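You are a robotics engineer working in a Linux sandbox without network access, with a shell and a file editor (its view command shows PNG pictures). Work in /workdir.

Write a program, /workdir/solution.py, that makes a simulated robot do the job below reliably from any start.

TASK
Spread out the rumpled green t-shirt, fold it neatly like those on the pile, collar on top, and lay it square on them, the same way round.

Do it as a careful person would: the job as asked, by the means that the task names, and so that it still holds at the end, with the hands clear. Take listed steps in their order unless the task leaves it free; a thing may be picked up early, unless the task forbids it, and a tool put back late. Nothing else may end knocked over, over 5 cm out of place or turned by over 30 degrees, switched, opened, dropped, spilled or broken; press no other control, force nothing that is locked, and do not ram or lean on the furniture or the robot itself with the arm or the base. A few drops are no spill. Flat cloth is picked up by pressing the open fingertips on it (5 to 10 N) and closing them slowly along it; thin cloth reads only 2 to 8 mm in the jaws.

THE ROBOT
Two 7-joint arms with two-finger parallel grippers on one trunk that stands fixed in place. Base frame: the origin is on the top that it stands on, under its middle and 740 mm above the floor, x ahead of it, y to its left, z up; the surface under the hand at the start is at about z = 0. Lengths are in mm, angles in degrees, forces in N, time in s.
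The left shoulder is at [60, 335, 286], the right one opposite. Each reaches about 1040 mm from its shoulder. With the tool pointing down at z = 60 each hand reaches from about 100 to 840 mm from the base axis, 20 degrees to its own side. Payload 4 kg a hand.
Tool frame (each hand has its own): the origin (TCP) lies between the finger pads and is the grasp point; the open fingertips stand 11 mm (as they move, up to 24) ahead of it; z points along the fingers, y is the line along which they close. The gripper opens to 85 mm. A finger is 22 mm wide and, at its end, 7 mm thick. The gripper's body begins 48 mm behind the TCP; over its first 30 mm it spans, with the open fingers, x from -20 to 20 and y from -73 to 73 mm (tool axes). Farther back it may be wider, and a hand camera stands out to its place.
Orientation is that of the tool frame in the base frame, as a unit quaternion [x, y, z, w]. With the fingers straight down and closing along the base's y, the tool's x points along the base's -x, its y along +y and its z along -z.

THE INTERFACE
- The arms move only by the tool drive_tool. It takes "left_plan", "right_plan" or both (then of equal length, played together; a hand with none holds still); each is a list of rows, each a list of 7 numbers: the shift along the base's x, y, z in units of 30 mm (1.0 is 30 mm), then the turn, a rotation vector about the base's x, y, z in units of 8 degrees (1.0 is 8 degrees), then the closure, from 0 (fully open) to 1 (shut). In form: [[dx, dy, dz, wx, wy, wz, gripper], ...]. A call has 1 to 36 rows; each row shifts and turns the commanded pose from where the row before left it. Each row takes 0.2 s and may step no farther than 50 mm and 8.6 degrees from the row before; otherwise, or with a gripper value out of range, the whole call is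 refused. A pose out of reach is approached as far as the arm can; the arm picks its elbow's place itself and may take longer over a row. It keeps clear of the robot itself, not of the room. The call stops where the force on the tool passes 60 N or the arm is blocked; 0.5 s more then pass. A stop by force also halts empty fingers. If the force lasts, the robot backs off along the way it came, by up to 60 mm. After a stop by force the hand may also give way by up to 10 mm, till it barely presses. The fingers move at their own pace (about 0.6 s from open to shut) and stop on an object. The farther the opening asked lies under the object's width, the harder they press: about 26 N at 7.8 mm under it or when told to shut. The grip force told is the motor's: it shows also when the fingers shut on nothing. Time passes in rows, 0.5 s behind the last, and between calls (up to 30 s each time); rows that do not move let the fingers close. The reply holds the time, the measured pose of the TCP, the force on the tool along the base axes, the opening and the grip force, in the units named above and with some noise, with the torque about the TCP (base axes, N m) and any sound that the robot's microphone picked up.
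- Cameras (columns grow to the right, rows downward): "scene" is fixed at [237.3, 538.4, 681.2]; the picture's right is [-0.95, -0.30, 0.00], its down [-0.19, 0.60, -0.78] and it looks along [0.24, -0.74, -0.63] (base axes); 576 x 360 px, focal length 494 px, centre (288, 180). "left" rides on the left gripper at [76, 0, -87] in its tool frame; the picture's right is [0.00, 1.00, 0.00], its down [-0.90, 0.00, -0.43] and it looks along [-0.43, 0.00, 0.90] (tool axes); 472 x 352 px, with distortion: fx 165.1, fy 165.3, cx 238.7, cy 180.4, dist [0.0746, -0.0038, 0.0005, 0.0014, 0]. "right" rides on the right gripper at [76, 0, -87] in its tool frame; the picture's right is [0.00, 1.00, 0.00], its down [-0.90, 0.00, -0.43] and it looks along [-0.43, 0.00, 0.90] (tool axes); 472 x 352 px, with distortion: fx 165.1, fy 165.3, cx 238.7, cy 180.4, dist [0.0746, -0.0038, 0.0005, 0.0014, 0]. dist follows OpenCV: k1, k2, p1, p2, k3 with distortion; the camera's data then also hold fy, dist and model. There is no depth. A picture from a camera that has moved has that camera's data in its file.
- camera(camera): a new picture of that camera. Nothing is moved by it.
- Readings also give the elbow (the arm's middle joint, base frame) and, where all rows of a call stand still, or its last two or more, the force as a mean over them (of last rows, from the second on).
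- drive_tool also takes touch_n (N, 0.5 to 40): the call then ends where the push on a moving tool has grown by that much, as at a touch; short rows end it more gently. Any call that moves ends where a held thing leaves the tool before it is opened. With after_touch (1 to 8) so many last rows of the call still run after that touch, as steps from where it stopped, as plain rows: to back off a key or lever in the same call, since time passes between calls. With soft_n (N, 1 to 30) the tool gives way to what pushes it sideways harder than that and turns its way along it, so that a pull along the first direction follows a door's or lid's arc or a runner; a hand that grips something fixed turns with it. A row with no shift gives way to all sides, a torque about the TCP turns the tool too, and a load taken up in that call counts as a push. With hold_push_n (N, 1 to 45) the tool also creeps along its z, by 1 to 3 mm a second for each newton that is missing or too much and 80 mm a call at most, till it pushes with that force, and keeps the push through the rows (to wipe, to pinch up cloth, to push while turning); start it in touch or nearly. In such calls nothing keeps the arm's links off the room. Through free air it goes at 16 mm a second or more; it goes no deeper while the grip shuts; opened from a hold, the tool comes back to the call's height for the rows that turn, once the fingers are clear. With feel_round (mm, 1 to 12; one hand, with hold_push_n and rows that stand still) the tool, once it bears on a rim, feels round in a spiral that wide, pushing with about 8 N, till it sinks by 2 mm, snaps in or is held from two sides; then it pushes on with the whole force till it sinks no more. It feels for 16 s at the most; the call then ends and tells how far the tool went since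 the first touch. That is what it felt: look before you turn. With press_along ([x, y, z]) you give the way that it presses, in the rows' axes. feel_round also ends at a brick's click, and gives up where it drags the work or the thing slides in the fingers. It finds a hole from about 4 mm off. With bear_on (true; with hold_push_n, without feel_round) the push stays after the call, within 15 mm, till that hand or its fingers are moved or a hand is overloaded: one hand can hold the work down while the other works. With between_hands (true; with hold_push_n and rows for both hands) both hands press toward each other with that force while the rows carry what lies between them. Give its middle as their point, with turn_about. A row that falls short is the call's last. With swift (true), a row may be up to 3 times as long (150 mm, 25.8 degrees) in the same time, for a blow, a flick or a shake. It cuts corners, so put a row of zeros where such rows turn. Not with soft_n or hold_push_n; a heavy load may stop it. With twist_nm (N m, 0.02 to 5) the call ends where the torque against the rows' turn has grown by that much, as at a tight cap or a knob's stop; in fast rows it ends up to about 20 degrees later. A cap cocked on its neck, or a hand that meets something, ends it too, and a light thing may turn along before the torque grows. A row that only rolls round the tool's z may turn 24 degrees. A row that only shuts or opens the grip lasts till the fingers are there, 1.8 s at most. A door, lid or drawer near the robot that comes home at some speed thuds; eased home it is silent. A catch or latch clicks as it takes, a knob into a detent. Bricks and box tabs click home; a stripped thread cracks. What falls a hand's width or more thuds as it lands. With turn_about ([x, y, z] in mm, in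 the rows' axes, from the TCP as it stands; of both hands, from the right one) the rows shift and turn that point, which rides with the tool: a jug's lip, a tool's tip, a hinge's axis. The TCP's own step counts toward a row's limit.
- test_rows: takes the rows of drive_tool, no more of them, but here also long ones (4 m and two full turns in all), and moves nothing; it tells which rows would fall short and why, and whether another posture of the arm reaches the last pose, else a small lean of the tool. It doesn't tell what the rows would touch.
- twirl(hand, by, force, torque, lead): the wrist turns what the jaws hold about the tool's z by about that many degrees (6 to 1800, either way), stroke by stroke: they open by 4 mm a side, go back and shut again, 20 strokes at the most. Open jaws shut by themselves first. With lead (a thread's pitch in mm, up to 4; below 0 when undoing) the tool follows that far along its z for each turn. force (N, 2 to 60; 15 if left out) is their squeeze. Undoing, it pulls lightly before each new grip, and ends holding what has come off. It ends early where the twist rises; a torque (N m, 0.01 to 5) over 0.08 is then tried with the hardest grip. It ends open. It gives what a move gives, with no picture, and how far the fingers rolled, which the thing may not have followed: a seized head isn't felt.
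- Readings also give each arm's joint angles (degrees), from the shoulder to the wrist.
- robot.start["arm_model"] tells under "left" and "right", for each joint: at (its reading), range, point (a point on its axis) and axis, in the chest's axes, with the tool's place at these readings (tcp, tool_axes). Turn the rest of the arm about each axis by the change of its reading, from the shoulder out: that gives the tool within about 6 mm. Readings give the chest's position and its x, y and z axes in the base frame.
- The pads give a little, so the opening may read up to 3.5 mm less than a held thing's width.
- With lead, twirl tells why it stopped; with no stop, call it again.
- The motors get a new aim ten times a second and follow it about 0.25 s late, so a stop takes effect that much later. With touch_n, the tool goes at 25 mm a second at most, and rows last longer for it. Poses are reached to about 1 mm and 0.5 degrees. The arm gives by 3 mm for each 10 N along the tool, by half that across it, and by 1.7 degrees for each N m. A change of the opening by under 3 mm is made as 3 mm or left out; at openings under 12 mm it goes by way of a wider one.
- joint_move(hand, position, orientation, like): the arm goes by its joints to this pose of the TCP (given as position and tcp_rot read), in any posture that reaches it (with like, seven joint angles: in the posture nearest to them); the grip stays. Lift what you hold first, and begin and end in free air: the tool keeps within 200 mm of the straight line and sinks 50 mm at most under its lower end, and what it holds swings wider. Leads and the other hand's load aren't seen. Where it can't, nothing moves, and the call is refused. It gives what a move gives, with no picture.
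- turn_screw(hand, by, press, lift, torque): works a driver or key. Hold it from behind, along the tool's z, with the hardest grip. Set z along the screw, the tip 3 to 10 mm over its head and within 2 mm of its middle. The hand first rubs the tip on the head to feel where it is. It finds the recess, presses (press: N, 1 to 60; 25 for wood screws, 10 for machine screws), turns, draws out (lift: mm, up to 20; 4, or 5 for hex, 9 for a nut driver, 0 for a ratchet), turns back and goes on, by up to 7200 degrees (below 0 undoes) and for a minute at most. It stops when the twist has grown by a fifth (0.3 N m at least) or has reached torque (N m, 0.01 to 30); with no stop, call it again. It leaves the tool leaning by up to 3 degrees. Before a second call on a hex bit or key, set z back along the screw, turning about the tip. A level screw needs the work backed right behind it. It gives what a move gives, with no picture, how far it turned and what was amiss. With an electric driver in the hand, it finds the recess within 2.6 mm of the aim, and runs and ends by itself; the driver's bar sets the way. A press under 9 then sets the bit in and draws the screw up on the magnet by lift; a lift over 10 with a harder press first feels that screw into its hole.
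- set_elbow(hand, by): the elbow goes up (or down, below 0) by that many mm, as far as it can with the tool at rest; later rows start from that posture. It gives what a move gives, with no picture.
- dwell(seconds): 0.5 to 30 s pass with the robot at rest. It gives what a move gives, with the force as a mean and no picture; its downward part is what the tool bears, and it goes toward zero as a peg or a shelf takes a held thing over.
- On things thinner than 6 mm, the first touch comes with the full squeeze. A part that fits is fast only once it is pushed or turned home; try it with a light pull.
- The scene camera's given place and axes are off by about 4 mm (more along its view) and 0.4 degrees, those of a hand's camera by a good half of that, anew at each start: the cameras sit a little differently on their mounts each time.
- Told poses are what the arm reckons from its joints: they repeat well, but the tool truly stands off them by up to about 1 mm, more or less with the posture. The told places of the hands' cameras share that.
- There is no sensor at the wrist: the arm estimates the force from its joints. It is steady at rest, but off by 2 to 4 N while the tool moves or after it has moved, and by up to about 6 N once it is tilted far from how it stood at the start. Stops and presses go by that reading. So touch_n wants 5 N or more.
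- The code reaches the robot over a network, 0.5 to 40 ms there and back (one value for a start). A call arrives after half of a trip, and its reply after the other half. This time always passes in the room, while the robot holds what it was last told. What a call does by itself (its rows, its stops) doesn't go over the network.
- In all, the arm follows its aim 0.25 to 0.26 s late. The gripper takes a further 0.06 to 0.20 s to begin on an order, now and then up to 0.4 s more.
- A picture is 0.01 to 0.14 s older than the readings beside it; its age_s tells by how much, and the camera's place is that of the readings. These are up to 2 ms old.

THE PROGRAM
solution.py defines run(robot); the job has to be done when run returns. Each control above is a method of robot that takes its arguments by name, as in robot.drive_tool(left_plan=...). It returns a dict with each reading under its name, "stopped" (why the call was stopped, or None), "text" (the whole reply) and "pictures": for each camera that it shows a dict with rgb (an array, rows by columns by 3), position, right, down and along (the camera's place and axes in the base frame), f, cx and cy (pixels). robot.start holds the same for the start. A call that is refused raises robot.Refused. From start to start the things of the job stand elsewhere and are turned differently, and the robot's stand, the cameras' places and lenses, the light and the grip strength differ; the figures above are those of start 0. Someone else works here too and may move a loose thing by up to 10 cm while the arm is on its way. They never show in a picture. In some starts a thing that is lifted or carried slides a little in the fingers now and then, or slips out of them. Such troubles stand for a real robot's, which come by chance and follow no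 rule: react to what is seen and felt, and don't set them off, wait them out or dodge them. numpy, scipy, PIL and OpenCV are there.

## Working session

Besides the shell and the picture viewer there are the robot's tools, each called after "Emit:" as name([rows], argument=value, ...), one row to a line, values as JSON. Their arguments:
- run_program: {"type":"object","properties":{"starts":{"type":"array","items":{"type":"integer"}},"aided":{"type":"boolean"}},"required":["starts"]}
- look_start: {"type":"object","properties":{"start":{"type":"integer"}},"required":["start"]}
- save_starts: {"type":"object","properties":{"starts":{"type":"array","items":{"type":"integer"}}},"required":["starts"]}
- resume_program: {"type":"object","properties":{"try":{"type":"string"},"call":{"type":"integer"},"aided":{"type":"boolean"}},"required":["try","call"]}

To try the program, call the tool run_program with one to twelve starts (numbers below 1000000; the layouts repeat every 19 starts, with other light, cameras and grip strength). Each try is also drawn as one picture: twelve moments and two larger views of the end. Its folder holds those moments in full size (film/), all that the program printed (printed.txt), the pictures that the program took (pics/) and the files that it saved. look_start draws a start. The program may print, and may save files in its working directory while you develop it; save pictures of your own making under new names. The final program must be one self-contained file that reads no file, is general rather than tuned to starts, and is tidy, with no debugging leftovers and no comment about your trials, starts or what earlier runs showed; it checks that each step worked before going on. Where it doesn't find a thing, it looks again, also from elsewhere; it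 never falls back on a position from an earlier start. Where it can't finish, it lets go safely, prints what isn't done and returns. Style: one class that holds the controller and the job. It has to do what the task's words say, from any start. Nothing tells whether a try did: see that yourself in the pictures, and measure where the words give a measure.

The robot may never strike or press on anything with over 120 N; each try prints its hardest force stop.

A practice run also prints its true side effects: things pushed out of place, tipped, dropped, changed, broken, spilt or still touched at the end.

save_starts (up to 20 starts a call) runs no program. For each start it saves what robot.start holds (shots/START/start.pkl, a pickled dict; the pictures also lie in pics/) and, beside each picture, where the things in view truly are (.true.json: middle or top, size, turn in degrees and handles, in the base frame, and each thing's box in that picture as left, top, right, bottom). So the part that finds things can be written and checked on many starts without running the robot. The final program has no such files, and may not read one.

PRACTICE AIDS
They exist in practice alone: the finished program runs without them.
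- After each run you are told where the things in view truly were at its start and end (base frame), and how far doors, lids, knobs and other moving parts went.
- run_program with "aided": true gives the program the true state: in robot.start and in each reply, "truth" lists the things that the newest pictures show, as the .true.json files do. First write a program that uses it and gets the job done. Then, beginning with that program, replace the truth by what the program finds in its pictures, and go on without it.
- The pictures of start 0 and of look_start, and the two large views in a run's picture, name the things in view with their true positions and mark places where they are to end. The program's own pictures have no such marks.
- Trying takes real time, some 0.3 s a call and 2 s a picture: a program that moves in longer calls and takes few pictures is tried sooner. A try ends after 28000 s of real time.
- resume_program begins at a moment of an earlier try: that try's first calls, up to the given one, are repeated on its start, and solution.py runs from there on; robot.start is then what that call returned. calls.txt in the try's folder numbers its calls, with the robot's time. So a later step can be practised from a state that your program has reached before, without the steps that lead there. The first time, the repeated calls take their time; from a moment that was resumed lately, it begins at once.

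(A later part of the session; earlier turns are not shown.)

View /workdir/dev/a.png

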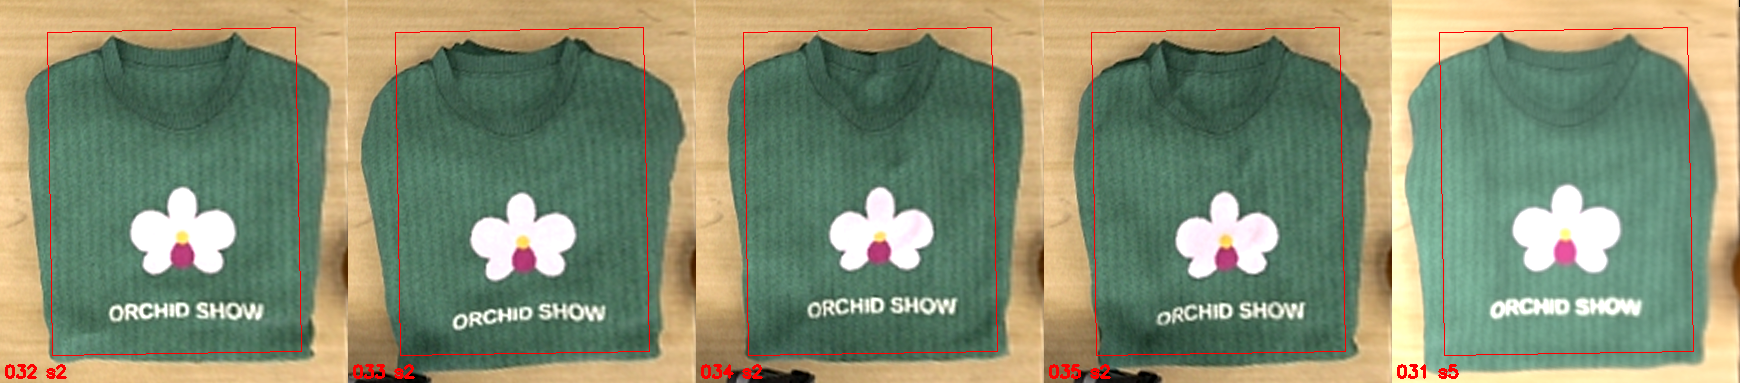

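```bash
cd /workdir && wc -l dev/core.py && sed -n 1,330p dev/core.py
```

```text
702 dev/core.py
"""Spreads a rumpled t-shirt, folds it like those on the pile and lays it on them.

Points on the table are complex numbers x + iy (mm, base frame). A frame is a pair
(origin, axis); in a shirt's frame the origin lies between the collar points, the real
part runs from the hem toward the collar and the imaginary part across the body.
A hand's pose is [x, y, z, lean x, lean y, yaw, opening].
"""
import itertools
import re

import cv2
import numpy as np
from scipy import ndimage
from scipy.spatial import cKDTree
from scipy.spatial.transform import Rotation

HANDS = ('left', 'right')
SIDE = {'left': 1, 'right': -1}
SHOULDER = {'left': 60 + 335j, 'right': 60 - 335j}
POST = -10 + 0j
SHOULDER_Z, UPPER_ARM, FOREARM, WRIST = 286, 420, 314, 310
DOWN = Rotation.from_quat([0, 1, 0, 0])
KEEP = np.nan
PILE_Z = 28.0

CELL = 2.0
MAP_X, MAP_Y = np.arange(-20, 860, CELL), np.arange(-860, 680, CELL)
MAP = MAP_X[:, None] + 1j * MAP_Y
FINGERS = np.array([(0, 270), (126, 234), (165, 198), (191, 198), (191, 235), (174, 281),
                    (308, 281), (291, 235), (291, 197), (317, 197), (356, 234), (472, 270),
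                    (472, 352), (0, 352)])

# Half the outline of a flat t-shirt, from the middle of the collar to that of the hem,
# and how telling each stretch of it is.
OUTLINE = np.array([-27, -21 + 40j, 74j, -18 + 85j, -66 + 205j, -170 + 368j, -299 + 284j,
                    -276 + 228j, -700 + 238j, -700])
TELLING = (3, 3, 3, 1.5, 1.2, 1.2, 1.5, 0.4, 0.3)


class Setback(Exception):
    """A step did not work out."""


def heading(degrees):
    return np.exp(1j * np.radians(degrees))


def bearing(vector):
    return np.degrees(np.angle(vector))


def unit(vector):
    return vector / np.maximum(np.abs(vector), 1e-9)


def pairs(points):
    return np.stack([np.real(points), np.imag(points)], -1)


def attitude(pose):
    lean = Rotation.from_rotvec([-pose[4], pose[3], 0], degrees=True)
    return lean * Rotation.from_euler('z', pose[5], degrees=True) * DOWN


class ShirtFolder:
    def __init__(self, robot):
        self.robot = robot
        self.reading = robot.start
        self.aim = {}
        for hand in HANDS:
            self.take_over(hand)
        self.wall = 680.0
        self.pile = None
        self.pile_size = None

    # ------------------------------------------------------------------ moving

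    def take_over(self, hand):
        """Makes the measured pose the one from which the next move starts."""
        turn = Rotation.from_quat(self.reading[hand + '_tcp_rot'])
        up = -turn.apply([0, 0, 1])
        lean = np.degrees(np.arccos(np.clip(up[2], -1, 1))) * unit(complex(*up[:2]))
        pose = np.array([*self.reading[hand + '_position'], lean.real, lean.imag, 0, 0])
        yaw = (attitude(pose).inv() * turn).as_rotvec(degrees=True)[2] * -1
        if hand in self.aim:
            near, pose[6] = self.aim[hand][5:]
        else:
            roll = 165 - self.reading[hand + '_joint angles'][6]
            near = bearing(complex(*pose[:2]) - SHOULDER[hand]) + SIDE[hand] * roll
            width = self.reading[hand + '_width']
            pose[6] = min(width, 85) if width > 12 else 0
        pose[5] = yaw + 360 * round((near - yaw) / 360)
        self.aim[hand] = pose

    def pose(self, hand, spot, z, yaw, wish=0, level=False, width=KEEP):
        """A pose at a point, with the lean nearest to the wish that the arm takes at ease.

        With level, both fingertips stay at one height.
        """
        steps = np.arange(-80, 81, 2.5)
        leans = steps[abs(steps) <= 50] if level else (steps[:, None] + 1j * steps).ravel()
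        leans = leans * heading(yaw)
        tilt = np.radians(abs(leans))
        up = np.c_[pairs(unit(leans) * np.sin(tilt)), np.cos(tilt)]
        wrist = spot + WRIST * unit(leans) * np.sin(tilt)
        arm = np.c_[pairs(wrist - SHOULDER[hand]), z + WRIST * np.cos(tilt) - SHOULDER_Z]
        reach = np.linalg.norm(arm, axis=1)
        line = arm / reach[:, None]
        rise = [0, 0, 1] - line * line[:, 2:]
        rise /= np.linalg.norm(rise, axis=1)[:, None] + 1e-9
        foot = (UPPER_ARM ** 2 - FOREARM ** 2 + reach ** 2) / (2 * reach)
        height = np.sqrt(np.maximum(UPPER_ARM ** 2 - foot ** 2, 0))
        forearm = line * foot[:, None] + rise * height[:, None] - arm
        cosine = np.sum(forearm * up, 1) / np.linalg.norm(forearm, axis=1)
        under = -76 * (heading(yaw) * np.conj(unit(leans))).real
        camera = (spot - 76 * heading(yaw)
                  + unit(leans) * (87 * np.sin(tilt) - under * (1 - np.cos(tilt))))
        strains = (270 - abs(wrist - SHOULDER[hand]),
                   reach - 695,
                   5 * (np.degrees(np.arccos(np.clip(cosine, -1, 1))) - 103),
                   190 - abs(wrist - POST),
                   2 * (wrist.real + 85 - self.wall),
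                   3 * (camera.real + 50 - self.wall),
                   5 * (68 - (24 if level else z) - 87 * np.cos(tilt) + under * np.sin(tilt)),
                   20 * (abs(leans) - 80))
        lean = leans[np.argmin(abs(leans - wish) + 2 * np.maximum(strains, 0).sum(0))]
        return np.array([*pairs(spot), z, *pairs(lean), yaw, width])

    def drive(self, **arguments):
        self.reading = self.robot.drive_tool(**arguments)
        return self.reading['stopped']

    def tracks(self, way, step, turn):
        """The poses, row by row, through waypoints: dicts of poses by hand, empty to pause."""
        tracks = {hand: [self.aim[hand]] for hand in HANDS if any(hand in w for w in way)}
        for waypoint in way:
            changes = {hand: np.nan_to_num(waypoint.get(hand, KEEP) - track[-1])
                       for hand, track in tracks.items()}
            count = 1
            for change in changes.values():
                count = max(count, np.linalg.norm(change[:3]) / step,
                            (np.linalg.norm(change[3:5]) + abs(change[5])) / turn)
            count = int(np.ceil(count))
            for hand, track in tracks.items():
                start = track[-1]
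                track += [start + changes[hand] * (i + 1) / count for i in range(count)]
        return tracks

    @staticmethod
    def plans(tracks):
        return {hand + '_plan': [
            np.r_[(b[:3] - a[:3]) / 30,
                  (attitude(b) * attitude(a).inv()).as_rotvec(degrees=True) / 8,
                  np.clip(1 - b[6] / 85, 0, 1)].tolist() for a, b in zip(track, track[1:])]
            for hand, track in tracks.items()}

    def feasible(self, way):
        try:
            reply = self.robot.test_rows(**self.plans(self.tracks(way, 2000, 100)))
        except self.robot.Refused:
            return False
        return 'fall short' not in reply['text']

    def move(self, *way, step=45.0):
        tracks = self.tracks(way, step, 8.2)
        rows = [dict(zip(tracks, poses)) for poses in zip(*tracks.values())][1:]
        while rows:
            rows = rows[self.follow(rows[:32]):]

    def follow(self, rows):
        """Plays one call's worth of rows and returns how many of them are done."""
        tracks = self.tracks(rows, 48, 8.4)
        held = [hand for hand in tracks if self.aim[hand][6] == rows[-1][hand][6] == 0]
        trouble = self.drive(**self.plans(tracks))
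        early = re.search(r'(?:the arm can:|stopped in) row (\d+)', self.reading['text'])
        total = len(next(iter(tracks.values()))) - 1
        row = int(early[1]) if early else total
        if trouble and 'left the tool' in trouble and all(map(self.holds, held)):
            trouble = None
        for hand, track in tracks.items():
            self.aim[hand] = track[row]
            off = np.linalg.norm(track[row][:3] - self.reading[hand + '_position'])
            turn = attitude(track[row]).inv() * Rotation.from_quat(self.reading[hand + '_tcp_rot'])
            if not trouble and (off > 50 or turn.magnitude() > 0.3):
                trouble = f'the {hand} hand fell short of {track[row][:6].round()}'
            if trouble or early:
                self.take_over(hand)
        if trouble:
            raise Setback(trouble)
        return max(row - total + len(rows), 1)

    def spot(self, hand):
        return complex(*self.aim[hand][:2])

    @staticmethod
    def altered(z=KEEP, width=KEEP):
        return np.array([KEEP, KEEP, z, KEEP, KEEP, KEEP, width])

    def reset_shoulders(self):
        """Brings an arm whose elbow has gone over its shoulder back to the usual posture."""
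        for hand in HANDS:
            joints = np.array(self.reading[hand + '_joint angles'])
            if abs(joints[0]) > (60 if joints[1] < 0 else 120):
                joints[[0, 1, 2, 4]] = -10, 20, -35, 10
                try:
                    self.reading = self.robot.joint_move(
                        hand=hand, position=self.aim[hand][:3].tolist(), like=joints.tolist(),
                        orientation=attitude(self.aim[hand]).as_quat().tolist())
                except self.robot.Refused:
                    continue
                self.take_over(hand)

    def rehearse(self, grips, routes, width, start):
        """Finds a route, and a way round for each hand, that the arms can follow to its end.

        A grip is (spot, direction of the pleat, wished lean); a stop of a route gives each
        hand (spot, z, turn since the grip, wished lean). Returns the waypoints: over the grips,
        on them, and those of the route.
        """
        for hand in HANDS:
            if hand not in grips:
                self.move({hand: self.vantage(hand, complex(400, 480 * SIDE[hand]))})
        self.reset_shoulders()
        choices = []
        for hand, (spot, pleat, _) in grips.items():
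            turns = [0] + [stop[hand][2] for stop in routes[0]]
            middle = (np.clip(bearing(spot - SHOULDER[hand]), -45, 45) + SIDE[hand] * 160
                      - (min(turns) + max(turns)) / 2)
            yaws = bearing(pleat) + 180 * np.arange(-3, 4)
            backs = np.cos(np.radians(yaws + turns[-1])) < -0.3
            cramped = routes[0][-1][hand][0].real > self.wall - 150
            choices.append(yaws[np.argsort(abs(yaws - middle) + 170 * backs * cramped)[:2]])
        for *choice, route in itertools.product(*choices, routes):
            yaws = dict(zip(grips, choice))
            down = {hand: self.pose(hand, spot, start, yaws[hand], wish, True,
                                    width[hand] if isinstance(width, dict) else width)
                    for hand, (spot, _, wish) in grips.items()}
            way = [{hand: pose + [0, 0, 85, 0, 0, 0, 0] for hand, pose in down.items()}, down]
            way += [{hand: self.pose(hand, spot, z, yaws[hand] + turn, wish)
                     for hand, (spot, z, turn, wish) in stop.items()} for stop in route]
            if self.feasible(way):
                return way
        raise Setback('the arms cannot follow the route')

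    def pinch(self, above, down, push=9.0):
        """Pinches up cloth, and tries again with a hand that got none."""
        self.move(above, {hand: pose + [0, 0, 12, 0, 0, 0, 0] for hand, pose in down.items()}, down)
        for _ in range(3):
            self.squeeze(down, push)
            down = {hand: pose + [0, 0, 0, 0, 0, 0, 6] for hand, pose in down.items()
                    if not self.holds(hand, 1.4)}
            if not down:
                return
            self.move({hand: self.altered(z=pose[2] + 8) for hand, pose in down.items()},
                      {hand: pose + [0, 0, 8, 0, 0, 0, 0] for hand, pose in down.items()}, down)
        raise Setback('the fingers get no cloth')

    def carry(self, grips, route, width=40.0, start=40.0, step=30.0, push=9.0):
        """Pinches up cloth, takes it along a route and lets it go."""
        way = self.rehearse(grips, [route], width, start)
        self.pinch(*way[:2], push)
        self.move(*way[2:], step=step)
        self.check_hold(grips)
        self.release(grips)

    def press(self, hands, push):
        """Lets the open fingertips sink onto the cloth till they bear on it."""
        for _ in range(6):
            before = {hand: self.reading[hand + '_position'][2] for hand in hands}
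            stopped = self.drive(hold_push_n=push, press_along=[0, 0, -1], **{
                hand + '_plan': [[0] * 6 + [1 - self.aim[hand][6] / 85]] * 6 for hand in hands})
            if stopped or all(self.reading[hand + '_contact_force'][2] > push - 1.5
                              or before[hand] - self.reading[hand + '_position'][2] < 1
                              for hand in hands):
                break

    def squeeze(self, hands, push):
        self.press(hands, push)
        plans = {}
        for hand in hands:
            closures = np.linspace(1 - self.aim[hand][6] / 85, 1, 7).tolist() + [1]
            plans[hand + '_plan'] = [[0] * 6 + [value] for value in closures]
        stopped = self.drive(**plans, hold_push_n=push, press_along=[0, 0, -1])
        for hand in hands:
            self.aim[hand][6] = 0
            self.take_over(hand)
            self.aim[hand][2] -= 0 if stopped else 2
        if stopped:
            self.move({hand: self.altered(width=0) for hand in hands}, {})

    def holds(self, hand, least=0.9):
        return self.aim[hand][6] == 0 and least < self.reading[hand + '_width'] < 25

    def release(self, hands=HANDS, width=36.0):
        self.move({hand: self.altered(width=width) for hand in hands}, {},
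                  {hand: self.altered(z=self.aim[hand][2] + 100) for hand in hands})

    # ------------------------------------------------------------------ seeing

    @staticmethod
    def pixels(picture, spots, z):
        ray = np.dstack([spots.real, spots.imag, np.full(spots.shape, z)]) - picture['position']
        depth = np.maximum(ray @ picture['along'], 1e-3)
        x, y = ray @ picture['right'] / depth, ray @ picture['down'] / depth
        k1, k2, p1, p2, k3 = picture['dist']
        r2 = np.minimum(x * x + y * y, 4)
        radial = 1 + r2 * (k1 + r2 * (k2 + r2 * k3))
        u = picture['f'] * (x * radial + 2 * p1 * x * y + p2 * (r2 + 2 * x * x)) + picture['cx']
        v = picture['fy'] * (y * radial + p1 * (r2 + 2 * y * y) + 2 * p2 * x * y) + picture['cy']
        return (np.where(r2 < 4, u, -9).astype(np.float32),
                np.where(r2 < 4, v, -9).astype(np.float32))

    def chart(self, pictures, z=4.0):
        """Maps of green cloth, bare wood and pale things, each cell from its nearest camera."""
        nearest = np.full(MAP.shape, np.inf)
        green, wood, pale = (np.zeros(MAP.shape, bool) for _ in range(3))
        for picture in pictures:
            u, v = self.pixels(picture, MAP, z)
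            free = np.ones(picture['rgb'].shape[:2], np.uint8)
            cv2.fillPoly(free, [FINGERS], 0)
            seen = cv2.remap(free, u, v, cv2.INTER_NEAREST) > 0
            rgb = cv2.remap(picture['rgb'].astype(np.float32), u, v, cv2.INTER_LINEAR)
            r, g, b = cv2.split(cv2.GaussianBlur(rgb, (0, 0), 0.8) + 1)
            greenness, warmth = (g - r) / (g + r), (r - b) / (r + b)
            table = seen & (MAP.real > 100) & (MAP.real < 650)
            bare = table & (warmth > np.percentile(warmth[table], 85))
            bright = np.median(g[bare])
            greenness -= np.median(greenness[bare])
            warmth -= np.median(warmth[bare])
            distance = np.where(seen, abs(MAP - complex(*picture['position'][:2])), np.inf)
```

```bash
cd /workdir && sed -n 330,800p dev/core.py
```

```text
            distance = np.where(seen, abs(MAP - complex(*picture['position'][:2])), np.inf)
            better = distance < nearest
            nearest[better] = distance[better]
            green[better] = ((greenness > 0.125) & (g > 0.15 * bright))[better]
            wood[better] = ((greenness < 0.125) & (warmth > -0.12))[better]
            pale[better] = ((greenness < 0.125) & (warmth < -0.12) & (r > 0.7 * bright))[better]
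        return green, wood, pale, np.isfinite(nearest)

    @staticmethod
    def blobs(green):
        """The large patches of cloth, with the print filled in, the largest first."""
        labels, _ = ndimage.label(ndimage.binary_opening(green, iterations=2))
        areas = np.bincount(labels.ravel())[1:] * CELL ** 2
        return [ndimage.binary_fill_holes(labels == i + 1)
                for i in np.argsort(-areas) if areas[i] > 15000]

    @staticmethod
    def border(mask):
        """Points round a patch, anticlockwise and about 5 mm apart, with outward normals."""
        contours, _ = cv2.findContours(mask.astype(np.uint8), cv2.RETR_EXTERNAL,
                                       cv2.CHAIN_APPROX_NONE)
        cells = max(contours, key=len)[:, 0]
        points = ndimage.gaussian_filter1d(pairs(MAP[cells[:, 1], cells[:, 0]]), 1.5, 0,
                                           mode='wrap') @ [1, 1j]
        if np.sum((np.conj(points) * np.roll(points, -1)).imag) < 0:
            points = points[::-1]
        normals = -1j * unit(np.roll(points, -3) - np.roll(points, 3))
        return (points + normals * CELL / 2)[::2], normals[::2]

    @staticmethod
    def pattern():
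        """Points along the outline of a flat t-shirt, their normals and their weights."""
        half = [(a + (b - a) * t, -1j * unit(b - a), weight)
                for a, b, weight in zip(OUTLINE, OUTLINE[1:], TELLING)
                for t in np.arange(3, abs(b - a), 6) / abs(b - a)]
        points, normals, weights = (np.array(column) for column in zip(*half))
        return (np.r_[points, points.conj()], np.r_[normals, normals.conj()],
                np.r_[weights, weights])

    def match(self, border, frame, slack):
        """For each point of the pattern its nearest border point, and whether they agree."""
        points, normals, _ = self.pattern()
        distance, index = cKDTree(pairs(border[0])).query(pairs(frame[0] + frame[1] * points))
        facing = (border[1][index] * np.conj(frame[1] * normals)).real
        return index, (distance < slack) & (facing > 0.85)

    def fit_shirt(self, border, turns):
        """The frame in which a flat t-shirt agrees best with the border, and that agreement."""
        points, normals, weights = self.pattern()
        guesses = []
        for axis in heading(turns):
            seen, own = np.nonzero((border[1][:, None] * np.conj(axis * normals)).real > 0.95)
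            origins = border[0][seen] - axis * points[own]
            votes, xs, ys = np.histogram2d(origins.real, origins.imag, 200, [(-1000, 1400)] * 2,
                                           weights=weights[own])
            votes = ndimage.gaussian_filter(votes, 0.7)
            i, j = np.unravel_index(votes.argmax(), votes.shape)
            guesses.append((votes[i, j], complex(xs[i] + 6, ys[j] + 6), axis))
        fits = []
        for _, origin, axis in sorted(guesses, key=lambda guess: -guess[0])[:12]:
            for slack in (25, 18, 14, 10, 10):
                index, agree = self.match(border, (origin, axis), slack)
                arm, normal = axis * points[agree], axis * normals[agree]
                gap = ((border[0][index[agree]] - origin - arm) * normal.conj()).real
                slopes = np.c_[pairs(normal), (1j * arm * normal.conj()).real / 200]
                weighted = slopes.T * weights[agree]
                dx, dy, turn = np.linalg.solve(weighted @ slopes + np.eye(3), weighted @ gap)
                origin, axis = origin + complex(dx, dy), axis * np.exp(1j * turn / 200)
            agree = self.match(border, (origin, axis), 8)[1]
            fits.append((weights[agree].sum() / weights.sum(), (origin, axis)))
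        return max(fits, key=lambda fit: fit[0])

    def photograph(self, hands=HANDS):
        return [self.robot.camera(camera=hand)['pictures'][hand] for hand in hands]

    @staticmethod
    def vantage(hand, spot):
        return np.array([*pairs(spot), 430, 6, 0, 90 * SIDE[hand], 85])

    def look_from(self, spots):
        self.move({hand: self.vantage(hand, spot) for hand, spot in spots.items()})
        return self.photograph(spots)

    def survey(self, y=55.0):
        return self.look_from({hand: complex(425, y + 190 * SIDE[hand]) for hand in HANDS})

    def look_round(self):
        """Finds the wall behind the table and the pile on it."""
        pictures = self.look_from({hand: complex(425, 480 * SIDE[hand]) for hand in HANDS})
        pictures += self.survey()
        green, wood, _, _ = self.chart(pictures, 0.0)
        top = ndimage.binary_closing(green | wood, iterations=3)[:, abs(MAP_Y) < 300]
        self.wall = np.median(MAP_X[np.argmin(top | (MAP_X < 450)[:, None], axis=0)])
        green, _, pale, _ = self.chart(pictures, PILE_Z)
        piles = [mask for mask in self.blobs(green) if (mask & pale).sum() * CELL ** 2 > 2000]
        self.pile, self.pile_size, _ = max((self.box(mask) for mask in piles),
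                                           key=lambda box: box[2])
        return pictures[2:]

    def box(self, mask):
        """The frame (middle, toward the collar), size and fill of a folded shirt."""
        points, normals = self.border(mask)
        _, (first, second), angle = cv2.minAreaRect(pairs(points).astype(np.float32))
        axis = heading(angle if first > second else angle + 90)
        for _ in range(3):
            own, facing = (points - points.mean()) / axis, normals / axis
            straight = [facing.imag > 0.9, facing.imag < -0.9]
            axis *= np.exp(1j * np.mean([np.polyfit(own[s].real, own[s].imag, 1)[0]
                                         for s in straight]))
        own = points / axis
        cells = (MAP[mask] / axis).real
        if (cells > own.real.max() - 25).sum() > (cells < own.real.min() + 25).sum():
            axis, own = -axis, -own
        high = complex(own.real.max(), np.percentile(own.imag, 97))
        low = complex(np.percentile(own.real, 3), np.percentile(own.imag, 3))
        size = high - low
        fill = mask.sum() * CELL ** 2 / (np.ptp(own.real) * np.ptp(own.imag))
        return (axis * (high + low) / 2, axis), size, fill

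    def off_pile(self, spots):
        """How far points lie outside the pile."""
        own = (spots - self.pile[0]) / self.pile[1]
        return np.maximum(abs(own.real) - self.pile_size.real / 2,
                          abs(own.imag) - self.pile_size.imag / 2)

    def see_shirt(self, pictures, z=4.0):
        """The masks of the loose shirt and of the print that shows on it."""
        green, _, pale, _ = self.chart(pictures, z)
        blobs = self.blobs(green & (self.off_pile(MAP) > 18))
        if not blobs:
            raise Setback('the shirt is not in view')
        return blobs[0], blobs[0] & pale

    @staticmethod
    def depth(mask, spots):
        """How far inside the mask points lie; below zero outside it."""
        signed = ndimage.distance_transform_edt(mask) - ndimage.distance_transform_edt(~mask)
        cells = pairs(np.atleast_1d(spots) - MAP[0, 0]).T / CELL
        return CELL * ndimage.map_coordinates(signed, cells, order=1, mode='nearest')

    # --------------------------------------------------------------- spreading

    tries = (300, 270, 240, 205, 175, 145, 125)

    def shoulder_grip(self, mask, border, frame, side):
        """A place to hold one shoulder: (spot, outward direction, place on the flat shirt)."""
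        def mirrored(point):
            return complex(point.real, side * point.imag)

        origin, axis = frame
        for across in self.tries:
            a, b = OUTLINE[4:6] if across > OUTLINE[4].imag else OUTLINE[3:5]
            along = unit(b - a)
            edge = a + along * (across - a.imag) / along.imag
            stretch = [origin + axis * mirrored(edge + along * d) for d in (-20, 0, 20)]
            own = mirrored(edge + 1j * along * (self.rw / 2 + 16))
            if np.all(abs(self.depth(mask, stretch)) < 12):
                shift = self.depth(mask, stretch[1])[0] * -1j * along
                return origin + axis * (own + mirrored(shift)), axis * mirrored(along), own
        own = mirrored(self.flap_own)
        spot, outward = self.folded_over(border, frame, own, mirrored(unit(OUTLINE[4] - OUTLINE[3])))
        return spot, outward, own

    flap_own = -86 + 156j

    def crease(self, border, frame, side):
        """The line, (point, direction), along which one shoulder is folded over the chest."""
        own = (border[0] - frame[0]) / frame[1]
        on = (side * (border[1] / frame[1]).imag > 0.6) & (own.real < -45) & (own.real > -230)
        on &= side * own.imag > 0
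        if on.sum() < 10:
            raise Setback('the fold at the shoulder does not show')
        dx, dy, x, y = cv2.fitLine(pairs(border[0][on]).astype(np.float32), cv2.DIST_HUBER, 0,
                                   0.01, 0.01).ravel()
        return complex(x, y), complex(dx, dy)

    def folded_over(self, border, frame, own, direction):
        """Where a place on the flat shirt, and a direction there, lie on the folded flap."""
        point, along = self.crease(border, frame, np.sign(own.imag))
        flat = (frame[0] + frame[1] * own - point) / along
        across = -np.sign(flat.imag) * max(abs(flat.imag) - self.roll, 35)
        return point + along * complex(flat.real, across), along ** 2 * np.conj(frame[1] * direction)

    roll = 18

    twist = {'left': (0, -45, -45, -45, -25), 'right': (0,) * 5}

    def lane(self):
        """The frame in which the shirt's body is clear of the wall and the pile."""
        edge = self.pile[0].imag + self.pile_size.imag / 2
        return complex(self.wall - 12, max(edge + OUTLINE[-2].imag + 50, 0)), 1 + 0j

    def check_hold(self, hands=HANDS):
        for hand in hands:
            if not self.holds(hand):
                raise Setback(f'the {hand} hand has lost the cloth')

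    def stretch(self, most):
        """Draws the hands apart till the cloth is taut; returns their distance across."""
        apart = unit(self.spot('left') - self.spot('right'))
        rows = int(np.ceil(most / 5))
        if rows > 0:
            step = apart * most / rows / 30
            self.drive(touch_n=6, **{
                hand + '_plan': [[*pairs(SIDE[hand] * step).tolist(), 0, 0, 0, 0, 1]] * rows
                for hand in HANDS})
            for hand in HANDS:
                self.take_over(hand)
        return abs(self.spot('left') - self.spot('right'))

    def tauten(self, way, most):
        """Stretches the cloth between the hands and shifts the coming waypoints to match."""
        before = {hand: self.spot(hand) for hand in HANDS}
        self.stretch(most)
        return [{hand: pose + [*pairs(self.spot(hand) - before[hand]), 0, 0, 0, 0, 0]
                 for hand, pose in waypoint.items()} for waypoint in way]

    taut = 1.04
    rw = 44

    def hang_and_lay(self, grips):
        """Lifts the shirt by its shoulders and lays it down from the robot toward the wall."""
        origin, axis = self.lane()
        (left, _, own_left), (right, _, own_right) = grips.values()
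        between, own = own_left - own_right, (own_left + own_right) / 2
        span = complex(between.real, abs(between.imag) * self.taut)
        loose = unit(span) * min(abs(left - right), abs(span) - 30)
        goal = origin + axis * complex(own.real, np.sign(between.imag) * own.imag)
        high = min(own.real - OUTLINE[-1].real + 75, 700)
        turns = {hand: bearing(1j * axis * SIDE[hand] / grips[hand][1]) for hand in HANDS}

        def abreast(x, z, span=span, upright=1.0, twist=1, out=6):
            middle = goal + axis * (x - goal.real) / axis.real
            stop = {}
            for hand, side in SIDE.items():
                spot = middle + side * axis * (span - span.real * upright) / 2
                floor = PILE_Z + 50 if self.off_pile(spot) < 55 else 0
                stop[hand] = (spot, max(z + side * span.real * upright / 2, floor),
                              turns[hand] - side * self.twist[hand][twist], 1j * side * out)
            return stop

        def route(near, out):
            run = goal.real - near
            stops = [{hand: (spot, 90, 0, 18 * outward + 12j * SIDE[hand])
                      for hand, (spot, outward, _) in grips.items()},
                     abreast(470, 290, loose, twist=0, out=30), abreast(430, high, out=out),
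                     abreast(near, high, out=out), abreast(near, 30 + run, out=out)]
            return stops + [
                abreast(near + run * part, 38 + run * rest, span, *rest_of)
                for part, rest, *rest_of in ((0.33, 0.65, 1, 2, 0.8 * out), (0.68, 0.3, 0.7, 3, 25),
                                             (1, 0, 0, 4, 10))]

        apart = 18 if abs(left - right) < 230 else 0
        way = self.rehearse({hand: (spot, outward, apart * outward)
                             for hand, (spot, outward, _) in grips.items()},
                            [route(80, 65), route(80, 75), route(80, 45), route(115, 70),
                             route(150, 60)], {'left': 40, 'right': self.rw}, 33)
        self.pinch(*way[:2], 8)
        self.move(*way[2:4])
        self.check_hold()
        if self.stretch((span.imag - loose.imag) / 2) < 0.9 * span.imag:
            raise Setback('a hand has caught more than the shoulder')
        self.move(*way[4:6], {}, {}, {}, step=40)
        self.check_hold()
        self.move(*way[6:], step=40)
        self.check_hold()
        self.release()

    def relay(self, mask):
        border = self.border(mask)
        _, frame = self.fit_shirt(border, np.arange(0, 360, 5))
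        found = [self.shoulder_grip(mask, border, frame, side) for side in (1, -1)]
        self.hang_and_lay(dict(zip(HANDS, sorted(found, key=lambda grip: -grip[0].imag))))

    @staticmethod
    def imprint(pale):
        """The middle of the picture on the chest and the way from the lettering to it."""
        labels, count = ndimage.label(ndimage.binary_closing(pale, iterations=2))
        areas = np.bincount(labels.ravel())[1:] * CELL ** 2
        if not count or areas.max() < 2500:
            raise Setback('the print does not show')
        picture = MAP[ndimage.binary_fill_holes(labels == areas.argmax() + 1)].mean()
        letters = MAP[pale & (labels != areas.argmax() + 1) & (abs(MAP - picture) < 140)]
        if len(letters) < 40:
            raise Setback('the lettering does not show')
        up = unit(picture - letters.mean())
        line = np.sqrt(-np.mean(((letters - letters.mean()) / up) ** 2))
        return picture, up * unit(line)

    # ----------------------------------------------------------------- folding

    def fold_under(self, frame, side, widths=(146, 132), rise=215, slant=1.0, extra=5):
        """Lifts one side by its crease, so that it hangs, and lays it back under the body."""
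        origin, axis = frame
        far, near = ('left', 'right') if side > 0 else ('right', 'left')
        own = {far: complex(-68, side * widths[0]),
               near: complex(max(((125 - origin.real) / axis).real, -650), side * widths[1])}
        wishes = {far: -10 * axis, near: 10 * axis}

        def at(inward, z, out):
            return {hand: (origin + axis * (own[hand] - 1j * side * inward), z, 0,
                           wishes[hand] + 1j * (side * out + SIDE[hand] * lean))
                    for hand in HANDS}

        routes = []
        for lean in (0, 15, 30):
            routes.append([at(10, 60, 0), at(rise * slant - 25, 26 + rise, 0),
                           at(50 * slant - 15, 76, 15), at(-extra, 38, 25)])
        way = self.rehearse({hand: (origin + axis * own[hand], axis, wishes[hand])
                             for hand in HANDS}, routes, 40, 33)
        self.pinch(*way[:2])
        self.move(*way[2:4], step=30)
        self.move(*self.tauten(way[4:], 20), step=30)
        self.check_hold()
        self.release()

    def stack(self, frame, width=46, across=116, push=9, end=0):
        """Lifts the strip by its middle and lays it on the pile, the lower half under."""
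        origin, axis = frame
        centre, toward = self.pile
        turn, size = bearing(toward / axis), self.pile_size.real + 12
        fold, high = origin - axis * size, PILE_Z + size + 60
        far = centre + toward * (size / 2 + 10)
        stops = ((fold + axis * 70, 120, 0), (fold + axis * 210, 310, 0),
                 (complex(far.real, fold.imag), high, 0), (far, high, 0),
                 (far - toward * 10, high - 30, 0), (centre, PILE_Z + 32 + size / 2, 0.7),
                 (centre - toward * (size / 2 - 8 + end), PILE_Z + 48, 1))
        leans = {'left': 25j, 'right': -8j}
        grips = {hand: (fold + 1j * axis * side * across, 1j * axis, leans[hand])
                 for hand, side in SIDE.items()}
        routes = [[{hand: (spot + 1j * toward * side * (across + 6), z, turn,
                           leans[hand] + back * part * (side > 0))
                    for hand, side in SIDE.items()} for spot, z, part in stops]
                  for back in (0, 15, 30, 42)]
        way = self.rehearse(grips, routes, width, 36)
        self.pinch(*way[:2], push)
        self.move(*way[2:6], {}, {}, {}, {}, step=35)
        self.check_hold()
        self.move(*way[6:], step=30)
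        self.check_hold()
        self.release(width=30)

    def swing_out(self, mask, frame, side):
        """Takes a sleeve that lies along the body by its outer edge and turns it outward."""
        origin, axis = frame
        hand = 'left' if side > 0 else 'right'

        def at(own):
            return origin + axis * complex(own.real, side * own.imag)

        own = (MAP[mask] - origin) / axis
        band = own[(own.real < -190) & (own.real > -262)]
        outer = band[side * band.imag > (side * band.imag).max() - 8]
        grip = complex(np.clip(outer.real.mean(), -250, -205), (side * outer.imag).max() - 14)
        pivot = -82 + 160j
        radius = abs(grip - pivot)
        goal = pivot + (radius + 6) * unit(-166 + 335j - pivot)
        turn = side * bearing((goal - pivot) / (grip - pivot))
        route = [{hand: (at(spot), z, turn * part, 0)} for spot, z, part in (
            (grip + 4 + 10j, 65, 0), (pivot + (radius - 8) * unit(grip + goal - 2 * pivot), 70, 0.5),
            (goal, 40, 1))]
        self.carry({hand: (at(grip), at(grip) - at(pivot), 0)}, route, 40, 36, 25, 8)

    def wipe(self, hand, start, end, push=5, width=60):
        """Draws the open fingertips over the cloth."""
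        way = self.rehearse({hand: (start, end - start, -22)}, [[{hand: (end, 30, 0, -22)}]], width, 36)
        self.move(*way[:2])
        self.press([hand], push)
        rows = int(abs(end - start) / 10)
        self.drive(hold_push_n=push, press_along=[0, 0, -1], **{
            hand + '_plan': [[*pairs((end - start) / rows / 30).tolist(), 0, 0, 0, 0, 1 - width / 85]] * rows})
        self.take_over(hand)
        self.move({hand: self.altered(z=120)})
```

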